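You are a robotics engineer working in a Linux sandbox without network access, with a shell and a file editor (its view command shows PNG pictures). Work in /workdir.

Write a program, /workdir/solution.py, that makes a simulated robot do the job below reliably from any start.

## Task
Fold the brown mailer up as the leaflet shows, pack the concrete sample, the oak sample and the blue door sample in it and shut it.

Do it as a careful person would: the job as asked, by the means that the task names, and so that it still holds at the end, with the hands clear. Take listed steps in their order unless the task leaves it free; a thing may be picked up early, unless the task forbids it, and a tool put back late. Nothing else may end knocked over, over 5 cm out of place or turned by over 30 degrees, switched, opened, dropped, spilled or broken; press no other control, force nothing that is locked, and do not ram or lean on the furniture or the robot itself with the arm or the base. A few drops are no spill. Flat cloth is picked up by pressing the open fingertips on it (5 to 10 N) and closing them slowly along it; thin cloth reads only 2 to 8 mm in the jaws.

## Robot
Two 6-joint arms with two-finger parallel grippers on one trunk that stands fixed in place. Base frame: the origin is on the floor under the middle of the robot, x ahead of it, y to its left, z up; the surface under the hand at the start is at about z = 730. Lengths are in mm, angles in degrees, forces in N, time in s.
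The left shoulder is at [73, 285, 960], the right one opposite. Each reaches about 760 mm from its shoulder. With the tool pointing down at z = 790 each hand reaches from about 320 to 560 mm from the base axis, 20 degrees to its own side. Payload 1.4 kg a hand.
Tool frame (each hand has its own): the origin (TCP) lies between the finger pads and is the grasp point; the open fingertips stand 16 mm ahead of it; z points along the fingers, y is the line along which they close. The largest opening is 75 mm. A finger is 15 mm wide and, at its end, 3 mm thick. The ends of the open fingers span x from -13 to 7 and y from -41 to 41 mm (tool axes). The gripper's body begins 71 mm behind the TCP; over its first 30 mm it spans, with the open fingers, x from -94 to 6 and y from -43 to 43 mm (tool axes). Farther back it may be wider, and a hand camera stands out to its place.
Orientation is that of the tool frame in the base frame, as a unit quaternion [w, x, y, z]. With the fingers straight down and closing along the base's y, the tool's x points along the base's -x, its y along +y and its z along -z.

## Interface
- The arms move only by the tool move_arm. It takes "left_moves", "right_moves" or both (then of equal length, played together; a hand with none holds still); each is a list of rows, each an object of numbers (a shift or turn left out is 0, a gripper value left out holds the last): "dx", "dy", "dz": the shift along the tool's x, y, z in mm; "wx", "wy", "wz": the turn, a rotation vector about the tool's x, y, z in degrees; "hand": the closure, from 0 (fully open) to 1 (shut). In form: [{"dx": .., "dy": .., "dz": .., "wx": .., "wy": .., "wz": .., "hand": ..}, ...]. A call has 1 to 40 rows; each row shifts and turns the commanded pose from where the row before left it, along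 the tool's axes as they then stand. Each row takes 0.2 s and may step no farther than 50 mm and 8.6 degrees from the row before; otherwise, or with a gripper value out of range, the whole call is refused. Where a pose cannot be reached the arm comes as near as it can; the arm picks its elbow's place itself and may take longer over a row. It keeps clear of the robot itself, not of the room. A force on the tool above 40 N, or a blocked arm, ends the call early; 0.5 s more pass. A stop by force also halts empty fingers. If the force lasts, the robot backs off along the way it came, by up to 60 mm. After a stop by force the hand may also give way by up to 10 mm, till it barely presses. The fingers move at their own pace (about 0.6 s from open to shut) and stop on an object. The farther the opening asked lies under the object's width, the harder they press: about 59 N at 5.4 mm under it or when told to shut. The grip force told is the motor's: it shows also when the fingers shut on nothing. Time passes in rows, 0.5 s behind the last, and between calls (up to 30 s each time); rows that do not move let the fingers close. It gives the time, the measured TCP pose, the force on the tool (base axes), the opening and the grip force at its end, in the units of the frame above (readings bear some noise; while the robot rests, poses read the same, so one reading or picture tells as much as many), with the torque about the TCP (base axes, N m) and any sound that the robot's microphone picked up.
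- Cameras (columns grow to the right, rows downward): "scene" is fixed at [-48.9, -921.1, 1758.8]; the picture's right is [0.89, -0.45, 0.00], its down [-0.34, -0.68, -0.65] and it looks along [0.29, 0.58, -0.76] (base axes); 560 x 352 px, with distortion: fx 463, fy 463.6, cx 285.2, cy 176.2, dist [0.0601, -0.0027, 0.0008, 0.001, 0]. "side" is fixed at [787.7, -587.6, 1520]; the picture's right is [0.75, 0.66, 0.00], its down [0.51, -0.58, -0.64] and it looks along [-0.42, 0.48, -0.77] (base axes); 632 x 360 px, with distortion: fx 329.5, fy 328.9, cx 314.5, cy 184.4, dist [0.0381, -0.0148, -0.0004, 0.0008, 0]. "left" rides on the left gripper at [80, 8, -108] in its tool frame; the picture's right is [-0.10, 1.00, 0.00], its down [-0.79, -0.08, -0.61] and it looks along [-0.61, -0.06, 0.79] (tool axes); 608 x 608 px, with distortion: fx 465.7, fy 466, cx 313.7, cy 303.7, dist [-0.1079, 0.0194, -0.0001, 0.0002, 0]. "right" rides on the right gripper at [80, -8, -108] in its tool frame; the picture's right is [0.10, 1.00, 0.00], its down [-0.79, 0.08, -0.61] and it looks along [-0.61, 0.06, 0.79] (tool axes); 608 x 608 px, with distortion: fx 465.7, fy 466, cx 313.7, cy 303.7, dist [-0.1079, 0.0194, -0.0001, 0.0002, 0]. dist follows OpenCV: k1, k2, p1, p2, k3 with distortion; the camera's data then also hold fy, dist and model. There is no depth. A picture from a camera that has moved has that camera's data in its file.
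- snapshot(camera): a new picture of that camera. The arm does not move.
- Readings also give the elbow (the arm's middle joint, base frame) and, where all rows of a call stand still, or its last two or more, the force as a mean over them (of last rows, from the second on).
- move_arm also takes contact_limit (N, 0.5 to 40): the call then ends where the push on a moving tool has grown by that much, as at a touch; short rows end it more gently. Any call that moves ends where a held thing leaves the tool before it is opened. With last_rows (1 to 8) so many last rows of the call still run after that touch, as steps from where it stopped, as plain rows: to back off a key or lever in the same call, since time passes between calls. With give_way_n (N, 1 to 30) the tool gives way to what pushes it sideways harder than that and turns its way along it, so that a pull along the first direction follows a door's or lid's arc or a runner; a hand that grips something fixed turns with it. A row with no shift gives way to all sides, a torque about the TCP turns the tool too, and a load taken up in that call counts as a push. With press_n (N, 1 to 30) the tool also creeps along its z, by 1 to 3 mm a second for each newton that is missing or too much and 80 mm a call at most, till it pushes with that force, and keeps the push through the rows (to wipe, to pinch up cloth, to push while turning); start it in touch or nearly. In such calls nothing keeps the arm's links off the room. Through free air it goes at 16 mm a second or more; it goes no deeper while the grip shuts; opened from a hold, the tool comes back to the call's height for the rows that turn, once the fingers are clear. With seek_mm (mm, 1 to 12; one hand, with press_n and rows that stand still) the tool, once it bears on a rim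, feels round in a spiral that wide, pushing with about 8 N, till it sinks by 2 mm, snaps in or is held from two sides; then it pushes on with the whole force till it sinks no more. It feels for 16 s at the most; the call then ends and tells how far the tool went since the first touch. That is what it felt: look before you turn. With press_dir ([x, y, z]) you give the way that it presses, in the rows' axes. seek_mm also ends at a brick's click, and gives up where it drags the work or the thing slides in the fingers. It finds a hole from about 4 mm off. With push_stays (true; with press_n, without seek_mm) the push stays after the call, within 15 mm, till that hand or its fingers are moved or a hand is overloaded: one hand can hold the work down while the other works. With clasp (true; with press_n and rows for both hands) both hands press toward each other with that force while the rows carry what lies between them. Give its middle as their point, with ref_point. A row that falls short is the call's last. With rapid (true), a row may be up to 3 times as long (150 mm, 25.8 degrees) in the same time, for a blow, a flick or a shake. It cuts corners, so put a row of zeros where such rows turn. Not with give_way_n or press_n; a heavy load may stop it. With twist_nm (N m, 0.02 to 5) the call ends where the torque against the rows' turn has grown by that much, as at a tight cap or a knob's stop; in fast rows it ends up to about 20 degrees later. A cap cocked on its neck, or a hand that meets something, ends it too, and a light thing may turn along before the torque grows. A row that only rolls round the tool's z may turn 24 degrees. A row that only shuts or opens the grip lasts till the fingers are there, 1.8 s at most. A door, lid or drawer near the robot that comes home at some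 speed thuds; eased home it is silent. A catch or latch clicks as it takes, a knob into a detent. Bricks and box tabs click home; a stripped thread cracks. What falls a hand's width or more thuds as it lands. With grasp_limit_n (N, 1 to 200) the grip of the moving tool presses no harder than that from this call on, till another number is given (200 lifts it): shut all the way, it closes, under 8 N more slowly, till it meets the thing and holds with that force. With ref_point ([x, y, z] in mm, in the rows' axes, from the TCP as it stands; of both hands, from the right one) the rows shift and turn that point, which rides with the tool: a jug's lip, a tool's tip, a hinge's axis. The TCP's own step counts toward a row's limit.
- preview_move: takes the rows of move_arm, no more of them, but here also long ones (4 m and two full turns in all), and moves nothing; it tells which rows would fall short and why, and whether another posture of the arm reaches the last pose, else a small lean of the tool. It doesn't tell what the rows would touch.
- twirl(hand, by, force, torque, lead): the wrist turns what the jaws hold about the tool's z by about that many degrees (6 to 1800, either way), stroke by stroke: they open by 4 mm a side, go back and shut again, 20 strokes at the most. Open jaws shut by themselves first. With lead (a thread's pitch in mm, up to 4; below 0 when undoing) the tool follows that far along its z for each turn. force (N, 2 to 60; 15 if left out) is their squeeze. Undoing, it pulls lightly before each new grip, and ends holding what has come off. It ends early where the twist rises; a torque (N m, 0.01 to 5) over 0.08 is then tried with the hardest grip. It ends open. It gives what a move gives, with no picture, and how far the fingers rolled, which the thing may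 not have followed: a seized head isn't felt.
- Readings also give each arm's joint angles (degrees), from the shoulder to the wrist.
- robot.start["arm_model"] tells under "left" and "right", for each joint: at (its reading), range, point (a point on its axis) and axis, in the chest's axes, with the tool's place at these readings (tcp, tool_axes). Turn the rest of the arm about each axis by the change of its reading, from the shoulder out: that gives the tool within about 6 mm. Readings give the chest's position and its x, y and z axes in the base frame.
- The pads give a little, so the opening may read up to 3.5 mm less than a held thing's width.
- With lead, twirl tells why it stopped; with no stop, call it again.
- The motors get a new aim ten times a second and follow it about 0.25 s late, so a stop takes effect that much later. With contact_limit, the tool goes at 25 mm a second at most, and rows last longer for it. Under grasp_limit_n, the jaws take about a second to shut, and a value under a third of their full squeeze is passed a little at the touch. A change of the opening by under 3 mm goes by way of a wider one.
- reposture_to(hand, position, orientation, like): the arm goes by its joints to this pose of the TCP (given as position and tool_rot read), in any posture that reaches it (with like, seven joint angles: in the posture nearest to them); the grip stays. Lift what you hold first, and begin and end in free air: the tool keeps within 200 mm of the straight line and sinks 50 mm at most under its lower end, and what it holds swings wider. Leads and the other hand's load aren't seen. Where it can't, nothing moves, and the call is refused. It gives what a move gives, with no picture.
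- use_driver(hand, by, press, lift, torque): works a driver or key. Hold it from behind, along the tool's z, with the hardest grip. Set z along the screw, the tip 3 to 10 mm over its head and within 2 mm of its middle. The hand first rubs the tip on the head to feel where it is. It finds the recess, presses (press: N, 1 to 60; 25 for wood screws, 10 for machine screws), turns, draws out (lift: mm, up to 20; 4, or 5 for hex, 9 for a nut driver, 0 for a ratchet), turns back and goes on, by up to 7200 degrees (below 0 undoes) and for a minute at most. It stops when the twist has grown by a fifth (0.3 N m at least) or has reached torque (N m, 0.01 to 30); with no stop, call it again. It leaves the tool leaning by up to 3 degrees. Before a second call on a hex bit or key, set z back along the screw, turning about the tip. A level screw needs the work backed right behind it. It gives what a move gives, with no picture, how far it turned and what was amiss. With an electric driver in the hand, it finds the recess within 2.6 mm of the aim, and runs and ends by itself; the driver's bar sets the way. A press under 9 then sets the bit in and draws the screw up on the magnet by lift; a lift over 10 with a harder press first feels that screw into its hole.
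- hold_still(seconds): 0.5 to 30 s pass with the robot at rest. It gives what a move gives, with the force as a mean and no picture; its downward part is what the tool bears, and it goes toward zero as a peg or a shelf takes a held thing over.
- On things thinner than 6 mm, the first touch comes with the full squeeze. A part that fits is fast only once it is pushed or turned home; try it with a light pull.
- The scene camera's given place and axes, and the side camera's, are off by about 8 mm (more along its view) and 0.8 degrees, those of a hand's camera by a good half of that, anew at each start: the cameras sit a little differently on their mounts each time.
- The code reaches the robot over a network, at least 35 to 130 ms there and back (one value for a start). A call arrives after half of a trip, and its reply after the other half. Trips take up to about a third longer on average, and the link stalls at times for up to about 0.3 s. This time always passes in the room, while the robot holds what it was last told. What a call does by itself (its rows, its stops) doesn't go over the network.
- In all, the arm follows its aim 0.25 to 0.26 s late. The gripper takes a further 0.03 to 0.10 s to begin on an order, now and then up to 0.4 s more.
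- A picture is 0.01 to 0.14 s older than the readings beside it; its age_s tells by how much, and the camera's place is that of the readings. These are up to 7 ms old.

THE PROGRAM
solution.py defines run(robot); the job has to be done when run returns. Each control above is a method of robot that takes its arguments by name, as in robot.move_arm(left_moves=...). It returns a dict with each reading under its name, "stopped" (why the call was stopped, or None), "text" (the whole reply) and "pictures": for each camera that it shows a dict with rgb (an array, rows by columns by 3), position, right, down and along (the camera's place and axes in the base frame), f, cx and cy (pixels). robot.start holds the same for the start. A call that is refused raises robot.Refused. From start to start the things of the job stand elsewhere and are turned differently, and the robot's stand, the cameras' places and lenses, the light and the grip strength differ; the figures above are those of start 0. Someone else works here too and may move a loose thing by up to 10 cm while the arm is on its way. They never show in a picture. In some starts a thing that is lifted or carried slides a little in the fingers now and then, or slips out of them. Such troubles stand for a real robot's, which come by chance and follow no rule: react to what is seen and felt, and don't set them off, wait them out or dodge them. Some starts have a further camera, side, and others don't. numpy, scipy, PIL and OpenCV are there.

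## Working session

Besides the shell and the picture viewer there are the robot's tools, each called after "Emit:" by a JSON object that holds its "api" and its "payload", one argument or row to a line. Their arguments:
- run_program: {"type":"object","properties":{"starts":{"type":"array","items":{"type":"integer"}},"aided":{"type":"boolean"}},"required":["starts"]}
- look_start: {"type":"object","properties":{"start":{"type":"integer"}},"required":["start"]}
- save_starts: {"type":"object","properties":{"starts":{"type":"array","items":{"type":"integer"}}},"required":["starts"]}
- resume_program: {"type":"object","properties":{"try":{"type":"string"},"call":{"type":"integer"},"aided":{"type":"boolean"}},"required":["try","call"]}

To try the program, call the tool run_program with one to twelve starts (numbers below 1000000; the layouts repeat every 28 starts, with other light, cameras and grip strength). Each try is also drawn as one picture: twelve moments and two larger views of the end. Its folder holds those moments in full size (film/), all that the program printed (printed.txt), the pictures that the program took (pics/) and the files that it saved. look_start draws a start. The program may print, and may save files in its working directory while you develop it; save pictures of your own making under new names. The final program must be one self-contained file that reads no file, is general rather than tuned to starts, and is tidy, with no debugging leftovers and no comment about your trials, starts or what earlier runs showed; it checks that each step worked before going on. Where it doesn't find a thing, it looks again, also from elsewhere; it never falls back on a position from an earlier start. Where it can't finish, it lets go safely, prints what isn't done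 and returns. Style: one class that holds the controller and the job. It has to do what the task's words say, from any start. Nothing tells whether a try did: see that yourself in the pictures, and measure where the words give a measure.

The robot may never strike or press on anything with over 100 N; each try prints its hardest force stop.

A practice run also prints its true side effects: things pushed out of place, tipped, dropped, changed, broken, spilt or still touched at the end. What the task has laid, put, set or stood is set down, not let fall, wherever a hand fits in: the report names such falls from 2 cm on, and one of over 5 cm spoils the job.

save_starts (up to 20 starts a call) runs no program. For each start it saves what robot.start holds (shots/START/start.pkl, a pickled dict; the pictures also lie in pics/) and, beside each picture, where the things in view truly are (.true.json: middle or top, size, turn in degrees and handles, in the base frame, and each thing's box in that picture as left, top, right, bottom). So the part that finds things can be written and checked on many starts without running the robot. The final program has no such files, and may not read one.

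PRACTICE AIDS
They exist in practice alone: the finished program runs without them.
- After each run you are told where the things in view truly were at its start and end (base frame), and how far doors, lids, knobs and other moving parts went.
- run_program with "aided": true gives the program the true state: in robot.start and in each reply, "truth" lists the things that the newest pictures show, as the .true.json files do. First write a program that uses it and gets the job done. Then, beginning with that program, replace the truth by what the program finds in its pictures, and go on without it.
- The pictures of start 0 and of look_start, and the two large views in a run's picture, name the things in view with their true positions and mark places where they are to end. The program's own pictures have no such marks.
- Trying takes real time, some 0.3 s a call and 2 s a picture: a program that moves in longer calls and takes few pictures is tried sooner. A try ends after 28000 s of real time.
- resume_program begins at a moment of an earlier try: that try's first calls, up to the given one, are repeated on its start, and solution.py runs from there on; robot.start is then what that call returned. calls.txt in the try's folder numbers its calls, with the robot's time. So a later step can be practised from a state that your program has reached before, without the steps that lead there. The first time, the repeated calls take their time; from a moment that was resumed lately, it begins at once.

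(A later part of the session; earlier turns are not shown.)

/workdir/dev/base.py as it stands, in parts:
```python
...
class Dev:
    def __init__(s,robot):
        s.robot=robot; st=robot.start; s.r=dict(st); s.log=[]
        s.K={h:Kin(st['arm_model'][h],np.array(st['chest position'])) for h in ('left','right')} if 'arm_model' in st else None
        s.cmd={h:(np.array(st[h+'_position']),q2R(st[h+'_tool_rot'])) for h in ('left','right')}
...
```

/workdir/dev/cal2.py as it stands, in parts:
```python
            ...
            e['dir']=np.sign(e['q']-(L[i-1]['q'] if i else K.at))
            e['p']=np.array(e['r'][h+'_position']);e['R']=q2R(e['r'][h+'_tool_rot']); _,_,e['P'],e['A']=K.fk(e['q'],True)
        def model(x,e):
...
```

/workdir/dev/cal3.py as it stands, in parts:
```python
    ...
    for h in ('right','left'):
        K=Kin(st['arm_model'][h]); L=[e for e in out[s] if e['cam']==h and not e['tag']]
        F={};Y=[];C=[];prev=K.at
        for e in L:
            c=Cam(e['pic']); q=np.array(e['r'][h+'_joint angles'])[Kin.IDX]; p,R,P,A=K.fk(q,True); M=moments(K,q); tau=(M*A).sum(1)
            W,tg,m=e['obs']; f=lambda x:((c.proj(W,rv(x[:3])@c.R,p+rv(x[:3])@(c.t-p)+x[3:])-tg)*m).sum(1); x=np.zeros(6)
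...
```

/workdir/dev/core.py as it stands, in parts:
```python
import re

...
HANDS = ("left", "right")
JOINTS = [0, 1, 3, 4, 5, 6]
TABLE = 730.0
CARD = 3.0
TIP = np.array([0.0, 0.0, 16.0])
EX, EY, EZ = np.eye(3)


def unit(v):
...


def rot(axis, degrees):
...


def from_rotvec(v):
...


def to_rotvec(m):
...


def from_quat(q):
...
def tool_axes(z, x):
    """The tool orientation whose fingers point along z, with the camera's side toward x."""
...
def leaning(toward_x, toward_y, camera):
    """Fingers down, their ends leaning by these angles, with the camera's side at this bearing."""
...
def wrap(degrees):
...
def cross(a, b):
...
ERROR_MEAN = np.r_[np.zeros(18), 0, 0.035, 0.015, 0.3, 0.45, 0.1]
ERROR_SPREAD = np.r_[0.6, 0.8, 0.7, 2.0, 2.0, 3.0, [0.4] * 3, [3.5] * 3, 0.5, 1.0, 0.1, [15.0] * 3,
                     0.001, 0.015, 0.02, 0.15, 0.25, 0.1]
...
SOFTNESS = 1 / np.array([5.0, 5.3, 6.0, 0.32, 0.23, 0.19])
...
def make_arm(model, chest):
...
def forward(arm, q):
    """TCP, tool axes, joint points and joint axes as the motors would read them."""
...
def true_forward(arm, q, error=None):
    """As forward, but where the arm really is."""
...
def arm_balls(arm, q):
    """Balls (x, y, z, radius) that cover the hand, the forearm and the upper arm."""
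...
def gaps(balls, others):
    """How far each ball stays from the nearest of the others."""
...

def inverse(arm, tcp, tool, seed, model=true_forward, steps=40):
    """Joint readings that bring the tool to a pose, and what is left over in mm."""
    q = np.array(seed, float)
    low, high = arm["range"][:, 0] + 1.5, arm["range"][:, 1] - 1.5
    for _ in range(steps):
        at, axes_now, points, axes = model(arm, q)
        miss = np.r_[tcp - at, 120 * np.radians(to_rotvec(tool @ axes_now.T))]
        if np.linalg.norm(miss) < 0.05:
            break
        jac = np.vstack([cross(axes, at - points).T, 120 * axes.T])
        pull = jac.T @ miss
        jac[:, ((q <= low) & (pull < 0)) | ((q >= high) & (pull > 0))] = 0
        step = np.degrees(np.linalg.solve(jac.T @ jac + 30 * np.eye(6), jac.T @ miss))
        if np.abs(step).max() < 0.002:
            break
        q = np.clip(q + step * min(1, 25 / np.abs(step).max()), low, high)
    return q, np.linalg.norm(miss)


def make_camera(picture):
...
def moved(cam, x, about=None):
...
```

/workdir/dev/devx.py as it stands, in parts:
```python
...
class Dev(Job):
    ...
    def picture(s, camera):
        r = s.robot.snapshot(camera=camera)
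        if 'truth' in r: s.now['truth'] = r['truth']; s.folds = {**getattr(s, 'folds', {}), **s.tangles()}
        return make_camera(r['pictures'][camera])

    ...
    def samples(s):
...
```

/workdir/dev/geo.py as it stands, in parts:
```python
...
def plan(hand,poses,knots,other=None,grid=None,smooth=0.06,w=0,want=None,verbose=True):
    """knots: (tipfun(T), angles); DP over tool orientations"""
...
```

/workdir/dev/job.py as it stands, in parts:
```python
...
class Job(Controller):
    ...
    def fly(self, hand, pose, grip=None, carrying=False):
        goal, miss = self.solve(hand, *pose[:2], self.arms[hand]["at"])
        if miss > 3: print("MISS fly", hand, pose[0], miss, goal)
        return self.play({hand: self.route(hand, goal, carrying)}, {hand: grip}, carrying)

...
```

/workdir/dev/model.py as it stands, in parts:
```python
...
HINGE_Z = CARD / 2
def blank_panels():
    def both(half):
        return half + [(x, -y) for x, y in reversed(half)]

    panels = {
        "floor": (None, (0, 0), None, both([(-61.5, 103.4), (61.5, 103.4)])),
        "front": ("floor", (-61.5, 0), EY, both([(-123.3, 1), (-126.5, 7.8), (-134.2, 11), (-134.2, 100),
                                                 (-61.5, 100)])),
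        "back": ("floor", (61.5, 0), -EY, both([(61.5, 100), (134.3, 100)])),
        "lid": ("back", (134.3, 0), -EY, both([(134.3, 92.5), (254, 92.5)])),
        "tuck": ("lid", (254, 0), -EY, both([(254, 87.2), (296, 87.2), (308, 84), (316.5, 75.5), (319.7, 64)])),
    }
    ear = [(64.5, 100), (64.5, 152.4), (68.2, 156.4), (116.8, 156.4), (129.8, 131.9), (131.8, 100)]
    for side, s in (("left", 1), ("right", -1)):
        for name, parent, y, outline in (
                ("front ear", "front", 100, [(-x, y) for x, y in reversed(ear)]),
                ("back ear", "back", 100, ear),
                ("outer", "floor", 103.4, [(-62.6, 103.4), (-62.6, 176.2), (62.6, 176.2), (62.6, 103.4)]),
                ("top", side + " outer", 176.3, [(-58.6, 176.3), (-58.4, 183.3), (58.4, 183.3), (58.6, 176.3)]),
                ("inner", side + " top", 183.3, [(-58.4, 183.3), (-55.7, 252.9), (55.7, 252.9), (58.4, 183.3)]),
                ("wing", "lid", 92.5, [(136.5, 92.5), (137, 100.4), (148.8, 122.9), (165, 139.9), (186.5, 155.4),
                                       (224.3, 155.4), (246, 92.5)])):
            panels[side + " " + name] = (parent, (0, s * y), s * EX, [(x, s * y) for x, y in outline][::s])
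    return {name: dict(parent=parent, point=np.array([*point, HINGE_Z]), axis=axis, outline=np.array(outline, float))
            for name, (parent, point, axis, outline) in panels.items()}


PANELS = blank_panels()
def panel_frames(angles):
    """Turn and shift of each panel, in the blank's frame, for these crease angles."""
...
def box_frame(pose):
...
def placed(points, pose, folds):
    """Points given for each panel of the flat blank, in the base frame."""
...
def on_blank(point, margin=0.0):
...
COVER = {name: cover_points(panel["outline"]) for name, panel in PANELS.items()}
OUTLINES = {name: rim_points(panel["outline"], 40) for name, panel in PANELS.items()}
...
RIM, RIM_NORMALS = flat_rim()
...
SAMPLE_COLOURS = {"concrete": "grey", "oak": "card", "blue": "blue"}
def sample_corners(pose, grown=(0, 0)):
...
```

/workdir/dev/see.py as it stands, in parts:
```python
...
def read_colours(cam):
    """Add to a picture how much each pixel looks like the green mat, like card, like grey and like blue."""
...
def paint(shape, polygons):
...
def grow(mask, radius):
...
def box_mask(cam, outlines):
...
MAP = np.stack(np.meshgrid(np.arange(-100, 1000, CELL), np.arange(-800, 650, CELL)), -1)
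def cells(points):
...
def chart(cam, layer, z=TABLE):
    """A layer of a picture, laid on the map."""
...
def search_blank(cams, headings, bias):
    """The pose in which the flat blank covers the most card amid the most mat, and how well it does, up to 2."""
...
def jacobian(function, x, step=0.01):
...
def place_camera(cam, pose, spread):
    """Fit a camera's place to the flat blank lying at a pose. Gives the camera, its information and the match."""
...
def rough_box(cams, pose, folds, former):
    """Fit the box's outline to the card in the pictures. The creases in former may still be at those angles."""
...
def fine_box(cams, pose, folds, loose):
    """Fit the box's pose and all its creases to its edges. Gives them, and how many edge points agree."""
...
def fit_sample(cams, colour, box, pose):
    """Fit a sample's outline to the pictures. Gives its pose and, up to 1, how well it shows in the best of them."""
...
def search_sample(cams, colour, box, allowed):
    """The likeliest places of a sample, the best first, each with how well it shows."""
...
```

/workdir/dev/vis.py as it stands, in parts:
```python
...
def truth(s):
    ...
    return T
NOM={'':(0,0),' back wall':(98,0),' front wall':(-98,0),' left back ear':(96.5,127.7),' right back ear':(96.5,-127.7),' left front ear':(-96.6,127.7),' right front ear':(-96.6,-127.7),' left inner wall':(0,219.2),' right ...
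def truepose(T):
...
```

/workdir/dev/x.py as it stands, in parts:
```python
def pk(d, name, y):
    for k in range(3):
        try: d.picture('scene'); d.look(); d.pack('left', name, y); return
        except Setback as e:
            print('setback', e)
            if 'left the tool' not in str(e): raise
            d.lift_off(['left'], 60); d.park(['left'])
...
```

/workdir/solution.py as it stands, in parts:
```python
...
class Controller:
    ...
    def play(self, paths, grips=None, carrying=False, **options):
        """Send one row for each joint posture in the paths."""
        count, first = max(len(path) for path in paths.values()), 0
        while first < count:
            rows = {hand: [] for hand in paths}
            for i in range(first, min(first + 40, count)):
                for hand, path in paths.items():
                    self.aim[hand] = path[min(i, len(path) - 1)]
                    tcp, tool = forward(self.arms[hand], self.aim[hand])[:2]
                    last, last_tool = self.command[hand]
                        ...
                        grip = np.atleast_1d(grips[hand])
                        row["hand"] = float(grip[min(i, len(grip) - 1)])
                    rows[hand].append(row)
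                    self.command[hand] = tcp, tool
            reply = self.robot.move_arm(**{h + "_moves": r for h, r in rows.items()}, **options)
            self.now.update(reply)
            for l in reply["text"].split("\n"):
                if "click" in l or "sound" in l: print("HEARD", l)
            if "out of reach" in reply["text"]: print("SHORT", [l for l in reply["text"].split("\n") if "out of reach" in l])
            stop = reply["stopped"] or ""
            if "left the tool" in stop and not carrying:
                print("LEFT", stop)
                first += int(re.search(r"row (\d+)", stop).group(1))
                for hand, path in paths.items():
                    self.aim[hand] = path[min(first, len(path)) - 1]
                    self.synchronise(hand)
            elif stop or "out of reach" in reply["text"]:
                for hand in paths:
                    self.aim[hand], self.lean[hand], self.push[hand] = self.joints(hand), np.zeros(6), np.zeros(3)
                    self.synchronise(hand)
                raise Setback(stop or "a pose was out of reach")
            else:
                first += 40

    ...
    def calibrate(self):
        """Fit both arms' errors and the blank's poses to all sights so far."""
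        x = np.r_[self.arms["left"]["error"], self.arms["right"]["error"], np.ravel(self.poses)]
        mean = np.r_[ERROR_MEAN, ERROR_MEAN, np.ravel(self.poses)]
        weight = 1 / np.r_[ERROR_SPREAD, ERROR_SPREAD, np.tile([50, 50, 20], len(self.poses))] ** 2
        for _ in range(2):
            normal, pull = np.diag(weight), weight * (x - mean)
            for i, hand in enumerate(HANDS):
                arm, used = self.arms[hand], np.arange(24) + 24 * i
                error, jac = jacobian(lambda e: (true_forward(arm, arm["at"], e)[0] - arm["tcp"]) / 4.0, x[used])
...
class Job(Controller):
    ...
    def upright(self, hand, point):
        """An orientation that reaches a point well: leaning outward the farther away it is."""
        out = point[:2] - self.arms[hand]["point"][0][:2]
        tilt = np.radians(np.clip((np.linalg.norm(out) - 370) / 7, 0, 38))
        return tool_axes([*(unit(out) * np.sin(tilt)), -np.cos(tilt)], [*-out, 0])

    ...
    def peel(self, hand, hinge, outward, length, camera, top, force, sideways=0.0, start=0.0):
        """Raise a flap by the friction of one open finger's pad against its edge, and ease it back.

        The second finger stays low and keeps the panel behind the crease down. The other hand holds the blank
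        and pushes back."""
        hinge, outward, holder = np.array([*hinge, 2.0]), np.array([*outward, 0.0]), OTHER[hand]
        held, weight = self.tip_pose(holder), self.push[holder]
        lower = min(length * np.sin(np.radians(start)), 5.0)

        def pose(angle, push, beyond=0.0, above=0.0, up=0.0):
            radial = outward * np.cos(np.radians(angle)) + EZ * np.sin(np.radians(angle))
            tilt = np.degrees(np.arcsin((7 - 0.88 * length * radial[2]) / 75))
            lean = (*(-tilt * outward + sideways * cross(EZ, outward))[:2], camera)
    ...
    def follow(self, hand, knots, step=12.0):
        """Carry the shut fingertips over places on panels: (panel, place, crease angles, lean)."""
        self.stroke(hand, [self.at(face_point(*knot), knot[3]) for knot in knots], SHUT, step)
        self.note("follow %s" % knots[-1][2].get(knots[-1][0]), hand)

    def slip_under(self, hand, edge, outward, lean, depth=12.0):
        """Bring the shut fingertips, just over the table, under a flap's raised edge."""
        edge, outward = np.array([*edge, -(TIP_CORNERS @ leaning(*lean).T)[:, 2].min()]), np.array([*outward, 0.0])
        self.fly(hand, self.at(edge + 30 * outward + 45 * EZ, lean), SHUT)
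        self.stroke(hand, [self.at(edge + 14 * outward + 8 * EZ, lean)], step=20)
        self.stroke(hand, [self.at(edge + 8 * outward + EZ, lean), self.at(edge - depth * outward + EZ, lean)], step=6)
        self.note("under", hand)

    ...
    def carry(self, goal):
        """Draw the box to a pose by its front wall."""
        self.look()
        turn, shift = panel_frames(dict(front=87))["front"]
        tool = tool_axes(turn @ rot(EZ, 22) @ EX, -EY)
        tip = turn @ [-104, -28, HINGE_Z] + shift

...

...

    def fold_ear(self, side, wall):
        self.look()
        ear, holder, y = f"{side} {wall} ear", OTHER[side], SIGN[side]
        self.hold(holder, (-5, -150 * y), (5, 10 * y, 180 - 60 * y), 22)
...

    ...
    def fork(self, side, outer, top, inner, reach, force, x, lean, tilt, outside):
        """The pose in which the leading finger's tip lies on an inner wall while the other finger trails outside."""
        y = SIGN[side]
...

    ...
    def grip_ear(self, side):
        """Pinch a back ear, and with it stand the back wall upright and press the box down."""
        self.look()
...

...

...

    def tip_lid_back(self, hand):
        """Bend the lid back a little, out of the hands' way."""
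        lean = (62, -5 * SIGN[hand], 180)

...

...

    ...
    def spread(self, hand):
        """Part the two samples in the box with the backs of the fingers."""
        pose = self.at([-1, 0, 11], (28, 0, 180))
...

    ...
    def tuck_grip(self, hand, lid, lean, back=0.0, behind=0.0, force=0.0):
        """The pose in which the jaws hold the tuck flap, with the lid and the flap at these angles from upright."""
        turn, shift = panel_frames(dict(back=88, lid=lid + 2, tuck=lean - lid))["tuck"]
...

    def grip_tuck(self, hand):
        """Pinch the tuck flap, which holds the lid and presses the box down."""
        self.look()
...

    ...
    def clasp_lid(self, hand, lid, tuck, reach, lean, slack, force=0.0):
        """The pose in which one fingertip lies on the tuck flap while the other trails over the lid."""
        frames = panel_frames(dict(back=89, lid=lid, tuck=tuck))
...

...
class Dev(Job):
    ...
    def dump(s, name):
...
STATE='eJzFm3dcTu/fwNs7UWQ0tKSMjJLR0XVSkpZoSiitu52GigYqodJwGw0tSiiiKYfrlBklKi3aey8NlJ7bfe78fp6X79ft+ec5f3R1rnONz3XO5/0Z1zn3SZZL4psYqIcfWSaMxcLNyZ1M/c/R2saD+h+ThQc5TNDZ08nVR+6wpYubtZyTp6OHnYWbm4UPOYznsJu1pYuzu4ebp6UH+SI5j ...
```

View /tmp/m.png

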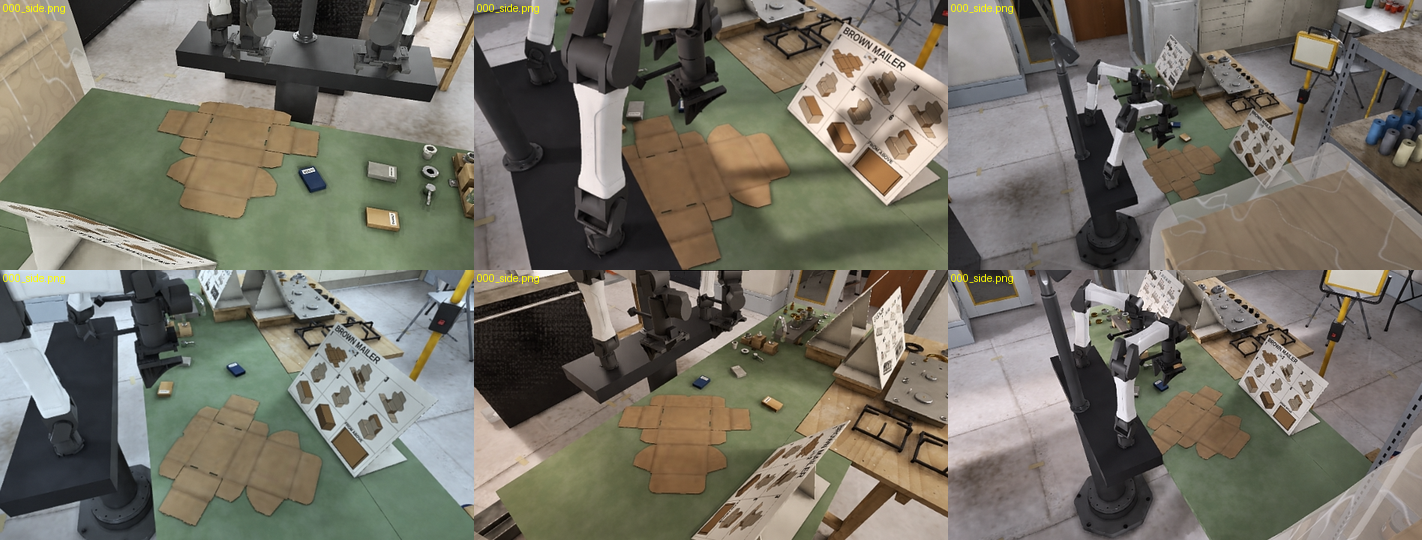

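```bash
cd /workdir/runs; for r in 029 030 039 042 052 061; do grep -h "DUMP" ${r}_*/printed.txt | cut -c1-200; done; grep -h -E "^(off|edge)" 029_*/printed.txt 030_*/printed.txt 042_*/printed.txt | cut -c1-120; ls 058_start17 061_start17; ls 061_start17/pics | head -5; tail -3 061_start17/calls.txt | cut -c1-200
```

```text
DUMP p1 t153  
DUMP front t212 front=71 
DUMP walls t251 box(-349 27 -2) tilt0 front=70 
DUMP p1 t212  
DUMP front t282 front=70 
DUMP walls t359 tuck=17 lid=10 back=80 
DUMP r t374 front=85 Rfe=-9 lid=10 back=75 tuck=17 Lfe=-9 
DUMP two t435 Rfe=-9 Rbe=94 front=76 back=66 lid=10 tuck=17 
DUMP l t451 front=85 Rfe=-9 Rbe=94 back=66 Lfe=94 lid=9 tuck=17 
DUMP ears t518 Rfe=97 front=70 
DUMP mid t532 box(-2 2 1) tilt0 Rfe=97 front=86 Rbe=94 back=69 lid=9 Lfe=76 tuck=17 Lbe=97 
DUMP peeled t610 Rfe=96 Ri=11 
DUMP gripped t620 Lbe=91 Lfe=76 back=92 Li=11 front=85 lid=9 tuck=17 Rbe=93 
DUMP braced t672 Ro=90 Ri=97 Rfe=90 Rt=83 Lfe=76 Lbe=91 back=87 front=86 
DUMP tray t714 box(1 -2 0) tilt0 Rt=84 Rfe=90 Ro=90 Ri=96 Rbe=90 
DUMP packed t799 Rt=84 Rfe=90 Ro=90 
DUMP wing1 t834 box(10 -1 0) tilt0 Lw=95 Lt=82 tuck=18 lid=-11 Lo=90 Li=98 Lbe=90 back=86 front=86 
DUMP wing2 t864 box(13 1 0) tilt0 tuck=32 Lw=95 lid=-3 Lt=82 Rw=92 Lbe=90 Li=98 back=86 Lo=90 Rt=84 front=86 
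DUMP bent t886 box(9 -0 -1) tilt0 Rw=92 Rt=84 Rfe=90 Lw=95 tuck=48 
DUMP shut t954 box(3 0 1) tilt0 Rt=84 Ro=90 Rw=91 Ri=95 Lt=82 
off t173 r(299 2 65) e(1 -0 -0) F(0 3 -1) tuck=17 
off t195 l(-112 -34 68) e(-0 3 -1) F(2 2 -1) front=13 
off t232 r(299 33 66) e(1 1 1) F(-1 0 -1) tuck=10 lid=0 
off t242 r(299 32 61) e(1 0 0) F(0 -0 -1) tuck=17 
off t264 l(-114 -34 67) e(-2 4 -2) F(1 4 -1) front=14 
edge height 1.330599995236959
off t562 r(-17 -235 68) e(1 -5 1) F(-0 0 -2) Ri=9 Rt=0 
edge height 11.460931218420178
off t572 r(-18 -234 63) e(0 -3 0) F(-1 0 -2) Ri=11 Rt=0 
edge height 14.649030149252091
edge height 1.7986626271269
off t590 l(-14 233 63) e(4 2 -3) F(1 -1 -1) Li=9 Lt=0 front=85 
edge height 11.73285466584532
off t600 l(-14 232 61) e(3 1 -2) F(-0 -0 -2) Li=11 Lt=0 
edge height 15.302736245758055
058_start17:
calls.txt
film
film.png
pics
printed.txt
solution.py

061_start17:
bent.pkl
calls.txt
film
film.png
packed.pkl
pics
printed.txt
shut.pkl
solution.py
wing1.pkl
wing2.pkl
452_scene.json
452_scene.png
461_scene.json
461_scene.png
462_scene.json
535 952.4 s hold_still
536 952.5 s snapshot
537 953.6 s hold_still
```

```bash
cd /workdir/dev; cp ctl.py old/ctl_v1.py; cp devx.py old/devx_v1.py
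cat > ctl.py <<'EOF'


NO_PUSH = np.zeros(3)
SHUT, OPEN = 0.0, 75.0
OTHER = {"left": "right", "right": "left"}
SIGN = {"left": 1, "right": -1}
# Where the hands' cameras wait and watch the box, and where the left one looks for the samples.
LOOKOUTS = {"left": ((200, 230, 1145), (430, -90)), "right": ((200, -400, 1145), (430, -90))}
BENCH_VIEWS = (((215, 300, 1150), (510, 170)), ((400, -40, 1130), (330, 170)))
SEARCH_VIEWS = (((330, 330, 1100), (620, 250)), ((330, 80, 1080), (620, 20)), ((420, 260, 1090), (300, 30)))


def raised(pose, by):
    return pose[0] + by * EZ, pose[1], NO_PUSH


def backed(pose, by):
    return pose[0] - by * pose[1][:, 2], pose[1], NO_PUSH


class Setback(Exception):
    """A move or a step did not go as planned."""


class MailerJob:
    """Poses are the fingertips' place and the tool's axes, with the force to push with. Boxes are x, y, heading."""

    def __init__(self, robot):
        self.robot = robot
        self.now = dict(robot.start)
        chest = np.array(robot.start["chest position"])
        self.arms = {h: make_arm(robot.start["arm_model"][h], chest) for h in HANDS}
        self.command = {h: self.read_pose(h) for h in HANDS}
        self.aim = {h: self.joints(h) for h in HANDS}
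        self.strain = {h: np.zeros(6) for h in HANDS}
        self.push = {h: NO_PUSH for h in HANDS}
        self.opening = {h: OPEN for h in HANDS}
        self.lookouts = {h: self.gaze(h, *LOOKOUTS[h], rolls=(0,)) for h in HANDS}
        self.sights, self.blank_poses = [], []
        self.box = np.zeros(3)
        self.folds = self.former = {name: 0.0 for name in PANELS if name != "floor"}
        self.backdrop = {h: 0 for h in HANDS}
        self.samples, self.packed = {}, []
        self.free = np.zeros(MAP.shape[:2])

    # ---- readings
    def joints(self, hand):
        return np.array(self.now[hand + "_joint angles"])[JOINTS]

    def read_pose(self, hand):
        return np.array(self.now[hand + "_position"], float), from_quat(self.now[hand + "_tool_rot"])

    def tip_at(self, hand, q):
        tcp, tool = true_forward(self.arms[hand], q)[:2]
        return tcp + tool @ TIP, tool, NO_PUSH

    def tip_pose(self, hand):
        return self.tip_at(hand, self.aim[hand] - self.strain[hand])

    def picture(self, camera):
        reply = self.robot.snapshot(camera=camera)
        self.now.update(reply)
        return read_colours(make_camera(reply["pictures"][camera]))

    def true_camera(self, hand, q, cam, error):
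        read, read_axes = forward(self.arms[hand], q)[:2]
        true, true_axes = true_forward(self.arms[hand], q, error)[:2]
        return dict(cam, at=true + true_axes @ (read_axes.T @ (cam["at"] - read) + error[9:12]),
                    axes=true_axes @ from_rotvec(error[6:9]) @ read_axes.T @ cam["axes"])

    def view(self, hand):
        cam = self.picture(hand)
        return self.true_camera(hand, self.joints(hand), cam, self.arms[hand]["error"])

    # ---- motion
    def play(self, paths, openings=None, carrying=False, **options):
        """Send one row for each joint posture in the paths."""
        count, first = max(len(path) for path in paths.values()), 0
        while first < count:
            rows = {hand: [] for hand in paths}
            for i in range(first, min(first + 40, count)):
                for hand, path in paths.items():
                    self.aim[hand] = path[min(i, len(path) - 1)]
                    tcp, tool = forward(self.arms[hand], self.aim[hand])[:2]
                    last, last_tool = self.command[hand]
                    step = np.r_[last_tool.T @ (tcp - last), to_rotvec(last_tool.T @ tool)]
                    rows[hand].append(dict(zip(("dx", "dy", "dz", "wx", "wy", "wz"), map(float, step))))
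                    self.command[hand] = tcp, tool
                    if openings is not None:
                        self.opening[hand] = float(np.take(openings, i, mode="clip"))
                        rows[hand][-1]["hand"] = 1 - self.opening[hand] / OPEN
            try:
                self.now.update(self.robot.move_arm(**{h + "_moves": r for h, r in rows.items()}, **options))
                stop = self.now["stopped"] or "a pose was out of reach" * ("out of reach" in self.now["text"])
            except self.robot.Refused as refusal:
                stop = str(refusal)
            row = re.search(r"row (\d+)", stop)
            if "left the tool" in stop and row and not carrying:
                first += max(int(row.group(1)), 1)
                for hand, path in paths.items():
                    self.synchronise(hand, path[min(first, len(path)) - 1])
            elif stop:
                for hand in paths:
                    self.strain[hand], self.push[hand] = np.zeros(6), NO_PUSH
                    self.synchronise(hand, self.joints(hand))
                raise Setback(stop)
            else:
                first += 40

    def synchronise(self, hand, q):
        """Make the commanded pose known exactly, by a move to a posture or to a pose a little higher."""
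        arm = self.arms[hand]
        here, tool = forward(arm, q)[:2]
        self.aim[hand], self.command[hand] = q, (here, tool)
        turn = np.roll(Rotation.from_matrix(tool).as_quat(), 1).tolist()
        for tcp in (here, here + [0, 0, 8], here + [12, 0, 12], here - 25 * tool[:, 2]):
            like = inverse(arm, tcp, tool, q, forward)[0]
            try:
                self.now.update(self.robot.reposture_to(hand=hand, position=tcp.tolist(), orientation=turn,
                                                        like=np.insert(like, 2, 0).tolist()))
            except self.robot.Refused:
                continue
            self.aim[hand], self.command[hand] = like, (tcp, tool)
            return

    def wait(self, seconds):
        self.now.update(self.robot.hold_still(seconds=seconds))

    def solve(self, hand, pose, seed=None):
        arm = self.arms[hand]
        return inverse(arm, pose[0] - pose[1] @ TIP, pose[1], arm["at"] if seed is None else seed)

    def ease(self, hand, pose):
        """How far a pose stays from the joints' limits and from the robot itself, in degrees or mm."""
        arm = self.arms[hand]
        q, miss = self.solve(hand, pose)
        return min(np.abs(arm["range"] - q[:, None]).min(), q[2] - 25, own_gaps(*arm_balls(arm, q)).min()) - miss

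    def joint_path(self, hand, start, goal, step=40.0, turn=7.5):
        poses = [forward(self.arms[hand], q)[:2] for q in np.linspace(start, goal, 9)]
        need = max(max(np.linalg.norm(a[0] - b[0]) / step, np.linalg.norm(to_rotvec(a[1].T @ b[1])) / turn)
                   for a, b in zip(poses, poses[1:]))
        return list(np.linspace(start, goal, int(8 * need) + 2)[1:])

    def tip_path(self, hand, way, step=30.0):
        """Joint postures that carry the fingertips straight through poses. The soft joints are strained to push."""
        arm, q = self.arms[hand], self.aim[hand]
        rest, path = q - self.strain[hand], []
        for (tip, tool, push), (next_tip, next_tool, next_push) in zip([(*self.tip_pose(hand)[:2], self.push[hand]), *way], way):
            spin = to_rotvec(tool.T @ next_tool)
            count = int(max(np.linalg.norm(next_tip - tip) / step, np.linalg.norm(spin) / 7,
                            np.linalg.norm(next_push - push) / 4) * 0.999) + 1
            for u in np.arange(1, count + 1) / count:
                place = tip + (next_tip - tip) * u
                rest, miss = self.solve(hand, (place, tool @ from_rotvec(spin * u)), rest)
                if miss > 3: self.log("MISS", hand, np.round(place), round(miss, 1), np.round(rest))  # dev
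                points, axes = true_forward(arm, rest)[2:]
                torque = cross(axes, place - points) @ (push + (next_push - push) * u) / 1000
                self.strain[hand] = torque * (SOFTNESS + arm["error"][18:24])
                path += self.joint_path(hand, q, rest + self.strain[hand], 48.0, 8.3)
                q = path[-1]
        self.aim[hand], self.push[hand] = q, way[-1][2]
        return path

    def stroke(self, hand, way, opening=None, step=12.0, **options):
        self.play({hand: self.tip_path(hand, way, step)}, opening, **options)

    def glide(self, hand, knots, step=9.0):
        """Pass through poses while the jaws go to the openings given with them, by steps of more than 3 mm."""
        path, openings = [], [self.opening[hand]]
        for pose, opening in knots:
            part = self.tip_path(hand, [pose], step)
            stages = np.clip(int(abs(opening - openings[-1]) / 3.3), 1, len(part))
            share = np.ceil(np.arange(1, len(part) + 1) * stages / len(part)) / stages
            openings += list(np.clip(openings[-1] + (opening - openings[-1]) * share, SHUT, OPEN))
            path += part
        self.play({hand: path}, openings[1:])

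    def route(self, hand, goal):
        """Joint postures that lead to a posture, clear of the card, the robot and what stands round the work."""
        arm, start, other = self.arms[hand], self.aim[hand], OTHER[hand]
        card = np.vstack([placed(COVER, self.box, folds) for folds in (self.folds, self.former)])
        things = np.vstack([np.c_[card, np.zeros(len(card))][card[:, 2] > TABLE + 6],
                            np.vstack(arm_balls(self.arms[other], self.aim[other] - self.strain[other])) + [0, 0, 0, 45]])
        low, high = arm["range"][:, 0] + [5, 5, 32, 5, 10, 5], arm["range"][:, 1] - [5, 5, 10, 5, 10, 5]

        def room(q):
            fingers, fore, upper = arm_balls(arm, q)
            x, y, z, radius = np.vstack([fingers, fore]).T
            return np.r_[gaps(np.c_[x, y, z, radius], things), own_gaps(fingers, fore, upper), z - radius - TABLE - 18,
                         np.maximum(z - 960, np.minimum(250 - y, 640 - x)) - radius]

        def judge(vias):
            knots, crowding, length = [start, *vias, goal], 0.0, 0.0
            for a, b in zip(knots, knots[1:]):
                span = np.abs((b - a) * [1.5, 1.5, 1.3, 1, 0.7, 0.4]).max()
                length += np.linalg.norm(b - a)
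                for q in np.linspace(b, a, int(span / 5) + 1, endpoint=False):
                    crowding += np.maximum(wanted - room(q), 0).max() ** 2
            return crowding + 0.1 * length, crowding, vias

        def higher(q, by):
            tcp, tool = true_forward(arm, q)[:2]
            return np.clip(inverse(arm, tcp + by * EZ, tool, q, steps=8)[0], low, high)

        wanted = np.minimum(np.minimum(room(start), room(goal)) - 2, 20)
        cost, crowding, vias = judge([])
        if crowding > 15:
            cost, crowding, vias = min((judge([higher(start, a), higher(goal, b)])
                                        for a, b in ((60, 60), (160, 60), (60, 160), (200, 200))), key=lambda v: v[0])
        chance = np.random.default_rng(0)
        for _ in range(250):
            if crowding <= 15:
                break
            shake = chance.normal(0, chance.choice([3, 8, 20]), (2, 6)) * (chance.random((2, 1)) < 0.7)
            trial = judge(list(np.clip(vias + shake, low, high)))
            if trial[0] < cost:
                cost, crowding, vias = trial
        if crowding > 15: self.log("CROWDED", hand, round(crowding))  # dev
        knots = [start, *vias, goal]
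        return [q for a, b in zip(knots, knots[1:]) for q in self.joint_path(hand, a, b)]

    def fly(self, hand, pose, opening):
        goal, miss = self.solve(hand, pose)
        if miss > 3: self.log("MISS fly", hand, np.round(pose[0]), round(miss, 1), np.round(goal))  # dev
        self.play({hand: self.route(hand, goal)}, opening)

    def watch_from(self, hand, q):
        """Go to a posture, and open the jaws at the end so that the camera sees between them."""
        if np.abs(self.aim[hand] - q).max() > 0.5:
            path = self.route(hand, q) + [q]
            self.play({hand: path}, [self.opening[hand]] * (len(path) - 4) + [OPEN])

    def park(self, hands=HANDS):
        for hand in sorted(hands, key=lambda hand: -self.tip_pose(hand)[0][2]):
            self.watch_from(hand, self.lookouts[hand])

    def lift_off(self, hands, by=70.0):
        self.play({h: self.tip_path(h, [backed(self.tip_pose(h), back) for back in (0, 8, by)]) for h in hands})

    def let_go(self, hand, opening=30.0):
        self.stroke(hand, [self.tip_pose(hand)])
        self.stroke(hand, [self.tip_pose(hand)], opening, grasp_limit_n=200)
        self.lift_off([hand], 95)

    def gaze(self, hand, eye, target, rolls=(0, 45, -45, 90, -90, 135, -135)):
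        """A posture that puts a hand's camera at a place and lets it see a place on the table."""
        sight = unit(np.r_[target, TABLE] - eye)
        tools = [tool_axes(sight, EZ) @ rot(EZ, 180 + roll) @ rot(EY, 26) for roll in rolls]
        poses = [(eye + tool @ (TIP - CAMERA), tool) for tool in tools]
        return self.solve(hand, max(poses, key=lambda pose: min(self.ease(hand, pose), 15)))[0]

    # ---- calibration
    def sight(self, hand):
        """Note where a hand's camera stands to the flat blank, and fit the arms' errors anew."""
        cam = self.picture(hand)
        q, before = self.joints(hand), [self.arms[h]["error"] for h in HANDS]
        seen, information, agree = place_camera(self.true_camera(hand, q, cam, self.arms[hand]["error"]),
                                                self.blank_poses[-1], (5.0, 40.0))
        self.log("sight", hand, agree)  # dev
        if agree < 60:
            return
        turn, shift = box_frame(self.blank_poses[-1])
        both = np.kron(np.eye(2), turn)
        points, axes = forward(self.arms[hand], q)[2:]
        jitter = 0.06 * np.vstack([axes.T, np.radians(cross(axes, cam["at"] - points)).T])
        noise = 0.8 * np.linalg.inv(information + 1e-4 * np.eye(6)) + jitter @ jitter.T
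        self.sights.append(dict(hand=hand, q=q, cam=dict(at=cam["at"], axes=cam["axes"]), pose=len(self.blank_poses) - 1,
                                at=turn.T @ (seen["at"] - shift), axes=turn.T @ seen["axes"],
                                whiten=np.linalg.inv(np.linalg.cholesky(both.T @ noise @ both))))
        self.calibrate()

    def sight_miss(self, sight, x):
        cam = self.true_camera(sight["hand"], sight["q"], sight["cam"], x[:24])
        turn, shift = box_frame(x[24:])
        return sight["whiten"] @ np.r_[to_rotvec(turn.T @ cam["axes"] @ sight["axes"].T),
                                       turn.T @ (cam["at"] - shift) - sight["at"]]

    def calibrate(self):
        """Fit both arms' errors and the blank's poses to all sights so far."""
        x = np.r_[self.arms["left"]["error"], self.arms["right"]["error"], np.ravel(self.blank_poses)]
        mean = np.r_[ERROR_MEAN, ERROR_MEAN, np.ravel(self.blank_poses)]
        weight = 1 / np.r_[ERROR_SPREAD, ERROR_SPREAD, np.tile([50, 50, 20], len(self.blank_poses))] ** 2
        for trusted in (np.inf, 6.0, 6.0):
            terms = [(np.arange(24) + 24 * i, lambda e, arm=self.arms[h]: (true_forward(arm, arm["at"], e)[0] - arm["tcp"]) / 4)
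                     for i, h in enumerate(HANDS)]
            terms += [(np.r_[np.arange(24) + 24 * HANDS.index(s["hand"]), 48 + 3 * s["pose"] + np.arange(3)],
                       lambda y, s=s: self.sight_miss(s, y)) for s in self.sights]
            normal, pull, misses = np.diag(weight), weight * (x - mean), []
            for used, miss in terms:
                error, jac = jacobian(miss, x[used])
                misses.append(np.linalg.norm(error) + 1e-9)
                trust = min(1.0, trusted / misses[-1]) ** 2
                normal[np.ix_(used, used)] += trust * jac.T @ jac
                pull[used] += trust * jac.T @ error
            x = x - np.linalg.solve(normal, pull)
        self.arms["left"]["error"], self.arms["right"]["error"] = x[:24], x[24:48]
        self.blank_poses = list(x[48:].reshape(-1, 3))
        self.box = self.blank_poses[-1]
        self.misses = misses  # dev

    def sight_posture(self, hand, roll, chance):
        """A posture like those of the work, from which the camera sees much of the blank's rim."""
        turn, shift = box_frame(self.box)
        for _ in range(400):
            tip = chance.uniform((280, -330, 785), (520, 60, 885))
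            out = tip - self.arms[hand]["point"][0]
            tool = (rot(EZ, np.degrees(np.arctan2(out[1], out[0]))) @ rot(EY, chance.uniform(-45, 10))
                    @ rot(EX, chance.uniform(-30, 30)) @ leaning(0, 0, 180 + roll))
            x, y, z = ((RIM @ turn.T + shift - tip) @ tool + TIP - CAMERA).T
            shown = (-x > 0.12 * z) & (-x < 1.2 * z) & (np.abs(y) < 0.5 * np.hypot(x, z))
            if shown.sum() > 130 and self.ease(hand, (tip, tool)) > 8:
                return self.solve(hand, (tip, tool))[0]
        return self.lookouts[hand]

    def take_sights(self, rolls):
        """Sight the blank from many postures. If it has moved meanwhile, do so again."""
        chance = np.random.default_rng(len(self.sights))
        for _ in range(3):
            kept = len(self.sights), len(self.blank_poses), [self.arms[h]["error"] for h in HANDS]
            self.blank_poses.append(self.box)
            for hand in HANDS:
                self.sight(hand)
            for hand in HANDS:
                for roll in rolls:
                    self.watch_from(hand, self.sight_posture(hand, roll, chance))
                    self.sight(hand)
                self.park([hand])
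            self.blank_poses.append(self.box)
            for hand in HANDS:
                self.sight(hand)
            counts = [sum(s["hand"] == h for s in self.sights[kept[0]:]) for h in HANDS]
            self.log("sights", counts, np.array(self.misses), *self.blank_poses)  # dev
            if np.linalg.norm(self.blank_poses[-1] - self.blank_poses[-2]) < 6 and min(counts) >= len(rolls):
                return
            del self.sights[kept[0]:], self.blank_poses[kept[1]:]
            self.arms["left"]["error"], self.arms["right"]["error"] = kept[2]
            self.find_blank()
        raise Setback("the hands' cameras could not be placed on the blank")

    # ---- looking
    def find_blank(self):
        bias = -9.0 * (np.linalg.norm(MAP - (400, -150), axis=2) > 400)
        for extra in (None, *SEARCH_VIEWS):
            if extra:
                self.watch_from("left", self.gaze("left", *extra))
            cams = [self.view("left"), self.view("right"), self.picture("scene")]
            self.park()
            self.box, shows = max((search_blank([cam], np.arange(-180, 180, 5), bias) for cam in cams), key=lambda f: f[1])
            self.log("blank", self.box, round(shows, 2))  # dev
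            if shows > 0.8:
                return
        raise Setback("the flat mailer is not in sight")

    def note_backdrop(self):
        """Note what else looks like card from the lookouts."""
        for hand in HANDS:
            cam = self.view(hand)
            beside = 1 - grow(box_mask(cam, placed(OUTLINES, self.box, self.folds)), 14)
            self.backdrop[hand] = grow((cam["card"] > 0.4) * beside, 5)

    def look(self, hoped=None):
        """Go to the lookouts and fit the box to the pictures. Creases that were just worked start from hoped angles."""
        hoped = hoped or {}
        self.former, self.folds = self.folds, {**self.folds, **hoped}
        self.park()
        cams = [self.view(hand) for hand in HANDS]
        cams = [dict(cam, card=cam["card"] * (1 - self.backdrop[hand]), doubt=0.15) for hand, cam in zip(HANDS, cams)]
        self.keep(cams, hoped)  # dev
        pose, folds = rough_box(cams, self.box, self.folds, {name: self.former[name] for name in hoped})
        self.box, self.folds, agree = fine_box(cams, pose, folds, hoped)
        self.former = self.folds
        self.compare(agree, hoped)  # dev
EOF
python - <<'EOF'
s=open('core.py').read()
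s=s.replace('''TIP = np.array([0.0, 0.0, 16.0])
''','''TIP = np.array([0.0, 0.0, 16.0])
CAMERA = np.array([80.0, 0.0, -108.0])
''')
s=s.replace('''def inverse(arm''','''def own_gaps(fingers, fore, upper):
    """How far a hand stays from its upper arm, and the hand and forearm from the plate that the arms stand on."""
    x, _, z, radius = np.vstack([fingers, fore]).T
    return np.r_[gaps(fingers, upper), np.hypot(np.maximum(x - 163, 0), np.maximum(np.abs(z - 835) - 32, 0)) - radius]


def inverse(arm''')
open('core.py','w').write(s)
EOF
```

```text
(no output)
```

```bash
cd /workdir/dev
cat > plan.py <<'EOF'


# ---- the plan. A lean is the fingers' tilt toward the box's x and y, and the bearing of the camera's side.
# Where the box stands for each part of the work, and the circles that it sweeps meanwhile.
STATIONS = {"flat": (392, -90, -97), "back": (410, -65, -70), "right back ear": (440, -100, -29),
            "left back ear": (440, -100, 27), "sides": (430, -130, 0), "packing": (385, -40, 0)}
SWEPT = (((440, -100), 275), ((385, -145), 286))
BLANK_MIDDLE = np.array([55.0, 0.0, 0.0])
PRESS_SPOTS = np.array([[x, y, CARD + 2] for x in range(-120, 311, 20) for y in range(-240, 241, 20)
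                        if all(on_blank((x + dx, y + dy), 3) for dx in (-12, 12) for dy in (-12, 12))], float)
TIP_CORNERS = np.array([[x, s * y, z] for x, y, z in ((6.5, 2.5, 0), (-3, 2.5, 0), (-12, 3.5, -5)) for s in (1, -1)])
# Card springs back, so each crease is bent far past square and held there for some seconds.
DWELL = 5.0
# An ear's sweep: its angle, the angle that its wall gives way to, and the hand's lean for each ear.
EAR_SWEEP = ((0, 78), (25, 82), (55, 84), (75, 83), (95, 81), (125, 76), (143, 74), (156, 72.5))
EAR_LEANS = {
    "right back ear": [(-24, 40, 165), (0, 42, 150), (16, 40, 135), (24, 34, 120), (32, 32, 120), (40, 32, 120),
                       (45, 30, 120), (47, 29, 120)],
    "left back ear": [(-24, -48, 165), (0, -50, 180), (24, -56, 180), (44, -55, 180), (48, -42, 165), (42, -34, 140),
                      (40, -36, 124), (37, -34, 115)],
    "right front ear": [(24, 24, 105), (20, 20, 105), (14, 16, 105), (10, 16, 105), (8, 16, 105), (4, 16, 105),
                        (2, 16, 105), (0, 16, 105)],
}
EAR_LEANS["left front ear"] = [(x, -y, 360 - camera) for x, y, camera in EAR_LEANS["right front ear"]]
# A side's roll: the angles of its outer wall, top and inner wall, how far up the inner wall the leading fingertip
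# lies, its push and its x, the hand's lean along and across the box, and the y of the trailing fingertip.
ROLL_SWEEP = ((3, 8, 14, 56, 0, 0, 20, 48, 0), (25, 9, 18, 56, 0, 4, 30, 48, 0), (50, 9, 20, 48, 1, 8, 38, 48, 0),
              (72, 8, 18, 34, 2, 10, 42, 46, 0), (88, 8, 18, 26, 2, 12, 42, 44, 104),
              (90, 25, 22, 26, 4, 12, 42, 42, 110), (90, 52, 24, 30, 4, 12, 42, 38, 105),
              (90, 78, 26, 36, 4, 12, 40, 30, 101), (90, 88, 36, 42, 3, 12, 40, 20, 102),
              (90, 90, 55, 48, 1, 12, 40, 8, 104), (90, 90, 70, 52, 0, 12, 40, 0, 108))
# A wing's sweep: its angle, how far out the fingertips touch it, and the hand's lean along and across the box.
WING_SWEEP = ((0, 47, 6, -42), (25, 48, 6, -40), (50, 49, 6, -34), (75, 48, 10, -28), (100, 46, 16, -26),
              (125, 46, 26, -26), (150, 46, 40, -26), (174, 46, 48, -30))
# The lid's sweep: the angles of the lid and the tuck flap, how far down the flap the leading fingertip lies, the
# hand's lean, how far the trailing finger stays off the lid, and the push.
LID_SWEEP = ((20, 68, 42, 24, 18, 2), (33, 90, 40, 22, 12, 4), (44, 109, 38, 22, 6, 6), (53, 114, 36, 22, 1, 7),
             (64, 113, 32, 16, -1, 7), (73, 107, 25, 10, -2, 6), (79, 99, 18, 7, -2, 5))
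# The lean of the fingers along a sample as it goes into the box, and where across the box each sample is set down.
PACKING_LEAN = 28
SLOTS = {"concrete": -36, "oak": 36, "blue": 0}


def panel_point(panel, point, folds):
    turn, shift = panel_frames(folds)[panel]
    return turn @ point + shift


def face_point(panel, xy, folds, lean, gap=0.0):
    """Where the shut fingertips stand when they touch a panel's outer face at a place."""
    turn, shift = panel_frames(folds)[panel]
    normal = turn[:, 2]
    return turn @ [*xy, 0] + shift - normal * ((TIP_CORNERS @ leaning(*lean).T @ normal).max() + gap)


def grasp_pose(place, style, z=TABLE):
    """The pose of the fingertips round a sample, for a style: the end they come from, their lean and their tilt."""
    end, lean, tilt = style
    turn = rot(EZ, place[2] + end)
    return np.array([*place[:2], z + 6]) + turn @ [3, 0, 0], turn @ rot(EX, tilt) @ leaning(lean, 0, 180), NO_PUSH


def room_to_work(place):
    """How far a sample stays from where the blank will pass."""
    corners = sample_corners(place)[:4, :2]
    return min(np.linalg.norm(corners - centre, axis=1).min() - radius for centre, radius in SWEPT)


def footprint(place, grown):
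    return paint(MAP.shape[:2], [cells(sample_corners(place, grown)[:4])]) > 0
EOF
cat > job.py <<'EOF'

    # ---- steps that are checked
    def achieve(self, what, done, step, hoped=None, tries=3):
        """Do a step and look at the box, till the step is seen to be done."""
        for _ in range(tries):
            if done():
                return
            self.log("STEP", what)  # dev
            try:
                step()
            except Setback as trouble:
                print(f"While I tried to {what}: {trouble}")
                self.withdraw()
            self.look(hoped)
        if not done():
            raise Setback(f"I could not {what}")

    def withdraw(self):
        """Let go of the card and back both hands out."""
        for hand in HANDS:
            if self.tip_pose(hand)[0][2] < TABLE + 290:
                with suppress(Setback):
                    self.let_go(hand, max(self.opening[hand], 12.0))

    def box_at(self, station):
        off = self.box - STATIONS[station]
        return np.linalg.norm(off[:2]) < 16 and abs(wrap(off[2])) < 5

    def bring_to(self, station):
        move, tries = (self.carry, 3) if self.folds["front"] > 55 else (self.slide_blank, 9)
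        self.achieve("move the mailer", lambda: self.box_at(station), lambda: move(np.array(STATIONS[station], float)),
                     tries=tries)

    # ---- strokes in the box's frame
    def at(self, point, lean, push=NO_PUSH, pad=NO_PUSH):
        turn, shift = box_frame(self.box)
        tool = turn @ leaning(*lean)
        return turn @ point + shift - tool @ pad, tool, turn @ push

    def upright(self, hand, point):
        """An orientation that reaches a point well: leaning outward the farther away it is."""
        out = point[:2] - self.arms[hand]["point"][0][:2]
        tilt = np.radians(np.clip((np.linalg.norm(out) - 370) / 6.5, 0, 50))
        return tool_axes([*(unit(out) * np.sin(tilt)), -np.cos(tilt)], [*-out, 0])

    def press_on(self, poses, force, above=60.0):
        """Put shut fingertips on places and press."""
        for hand, pose in poses.items():
            self.fly(hand, backed(pose, above), SHUT)
        self.play({h: self.tip_path(h, [backed(pose, 10)]) + self.tip_path(h, [backed(pose, 0), (*pose[:2], -force * EZ)], 6)
                   for h, pose in poses.items()})

    def hold(self, hand, xy, lean, above=60.0):
        self.press_on({hand: self.at([*xy, CARD + 2], lean)}, 22.0, above)

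    def drag(self, tracks, force=6.0):
        """Press fingertips on a thing and slide it along their tracks of places and orientations."""
        self.press_on({hand: track[0] for hand, track in tracks.items()}, force)
        paths = {}
        for hand, track in tracks.items():
            track = [*track, (track[-1][0] + 9 * unit(track[-1][0] - track[-2][0] + 1e-6), track[-1][1])]
            way = [(b, tool, force * (0.4 * unit(b - a + 1e-6) - EZ)) for (a, _), (b, tool) in zip(track, track[1:])]
            paths[hand] = self.tip_path(hand, way + [(*track[-1], -force * EZ)], 40)
        self.play(paths)
        self.lift_off(tracks, 50)

    def follow(self, hand, knots, step=12.0):
        """Carry the shut fingertips over places on panels: (panel, place, crease angles, lean)."""
        self.stroke(hand, [self.at(face_point(*knot), knot[3]) for knot in knots], SHUT, step)

    # ---- moving the mailer
    def slide_blank(self, goal):
        """Slide the flat blank's middle to its place, then turn it there, as far as the hands reach in one go."""
        start, end = (box_frame(pose)[0] @ BLANK_MIDDLE + box_frame(pose)[1] for pose in (self.box, goal))
        distance, spin = np.linalg.norm(end - start), wrap(goal[2] - self.box[2])
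        turning = abs(spin) > 4 and distance < 30
        count = int(max(distance / 12, abs(spin) / 3 * turning)) + 3
        poses = [np.r_[(start + (end - start) * u - rot(EZ, self.box[2] + spin * u * turning) @ BLANK_MIDDLE)[:2],
                       self.box[2] + spin * u * turning] for u in np.linspace(0, 1, count)]
        tracks = np.array([PRESS_SPOTS @ turn.T + shift for turn, shift in map(box_frame, poses)])
        ease = {}
        for hand in HANDS:
            reach = np.linalg.norm(tracks[..., :2] - self.arms[hand]["point"][0][:2], axis=2)
            ease[hand] = np.minimum.accumulate(np.minimum(np.minimum(600 - reach, reach - 240), tracks[..., 0] - 290))
        apart = tracks[:, :, None, :2] - tracks[:, None, :, :2]
        both = np.minimum(np.minimum(ease["left"][:, :, None], ease["right"][:, None]),
                          np.minimum.accumulate(np.minimum(apart[..., 1] - 110, np.linalg.norm(apart, axis=3) - 190)))
        steps = int((both.max((1, 2)) > 0).sum())
        if steps >= 3:
            spots = dict(zip(HANDS, np.unravel_index(both[steps - 1].argmax(), both.shape[1:])))
        else:
            hand, steps = max(HANDS, key=lambda hand: SIGN[hand] * start[1]), count
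            off_middle = np.linalg.norm(PRESS_SPOTS - BLANK_MIDDLE, axis=1)
            spots = {hand: np.argmax(5 * np.minimum(ease[hand][-1], 0) - off_middle)}
        self.log("slide", self.box, steps, count, [PRESS_SPOTS[i] for i in spots.values()])  # dev
        self.drag({hand: [(point, self.upright(hand, point)) for point in tracks[:steps, i]] for hand, i in spots.items()})
        self.box = poses[steps - 1]

    def carry(self, goal):
        """Draw the box to a pose by its front wall."""
        turn, shift = panel_frames(dict(front=87))["front"]
        tip, tool = turn @ [-104, -28, HINGE_Z] + shift, tool_axes(turn @ rot(EZ, 22) @ EX, -EY)

        def pose(box):
            turn, shift = box_frame(box)
            return turn @ tip + shift, turn @ tool, NO_PUSH

        start = np.r_[self.box[:2], goal[2] + wrap(self.box[2] - goal[2])]
        self.fly("right", backed(pose(start), 75), 49.0)
        self.stroke("right", [pose(start)], step=20)
        self.stroke("right", [pose(start)], SHUT)
        self.stroke("right", [raised(pose(box), 1.5) for box in np.linspace(start, goal, 12)] + [pose(goal)] * 2, step=15)
        self.box = goal
        self.stroke("right", [pose(goal)], 49.0)
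        self.lift_off(["right"])

    # ---- folding the tray
    def peel(self, hand, hinge, outward, length, start, camera, force, sideways=0.0):
        """Raise a flap by the friction of one open finger's pad against its edge, and ease it back.

        The second finger stays low and keeps the panel behind the crease down. The other hand holds the blank
        and pushes back."""
        hinge, outward, holder = np.array([*hinge, 2.0]), np.array([*outward, 0.0]), OTHER[hand]
        held, weight = self.tip_pose(holder)[:2], self.push[holder]
        start, top = max(start, 0), 41.0
        lower = min(length * np.sin(np.radians(start)), 5.0)

        def pose(angle, push, beyond=0.0, above=0.0, up=0.0):
            radial = outward * np.cos(np.radians(angle)) + EZ * np.sin(np.radians(angle))
            tilt = np.degrees(np.arcsin((7 - 0.88 * length * radial[2]) / OPEN))
            lean = (*(-tilt * outward + sideways * cross(EZ, outward))[:2], camera)
            tool = leaning(*lean)
            pad = np.array([2 - np.clip(30 * tool[2, 0], -4.5, 4.5), OPEN / 2 * np.sign(tool[:, 1] @ outward), -lower])
            return self.at(hinge + (length + beyond) * radial + above * EZ, lean, up * EZ - push * radial, pad)

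        def braced(way, step):
            paths = {hand: [], holder: []}
            for knot in way:
                path, before = self.tip_path(hand, [knot], step), self.aim[holder]
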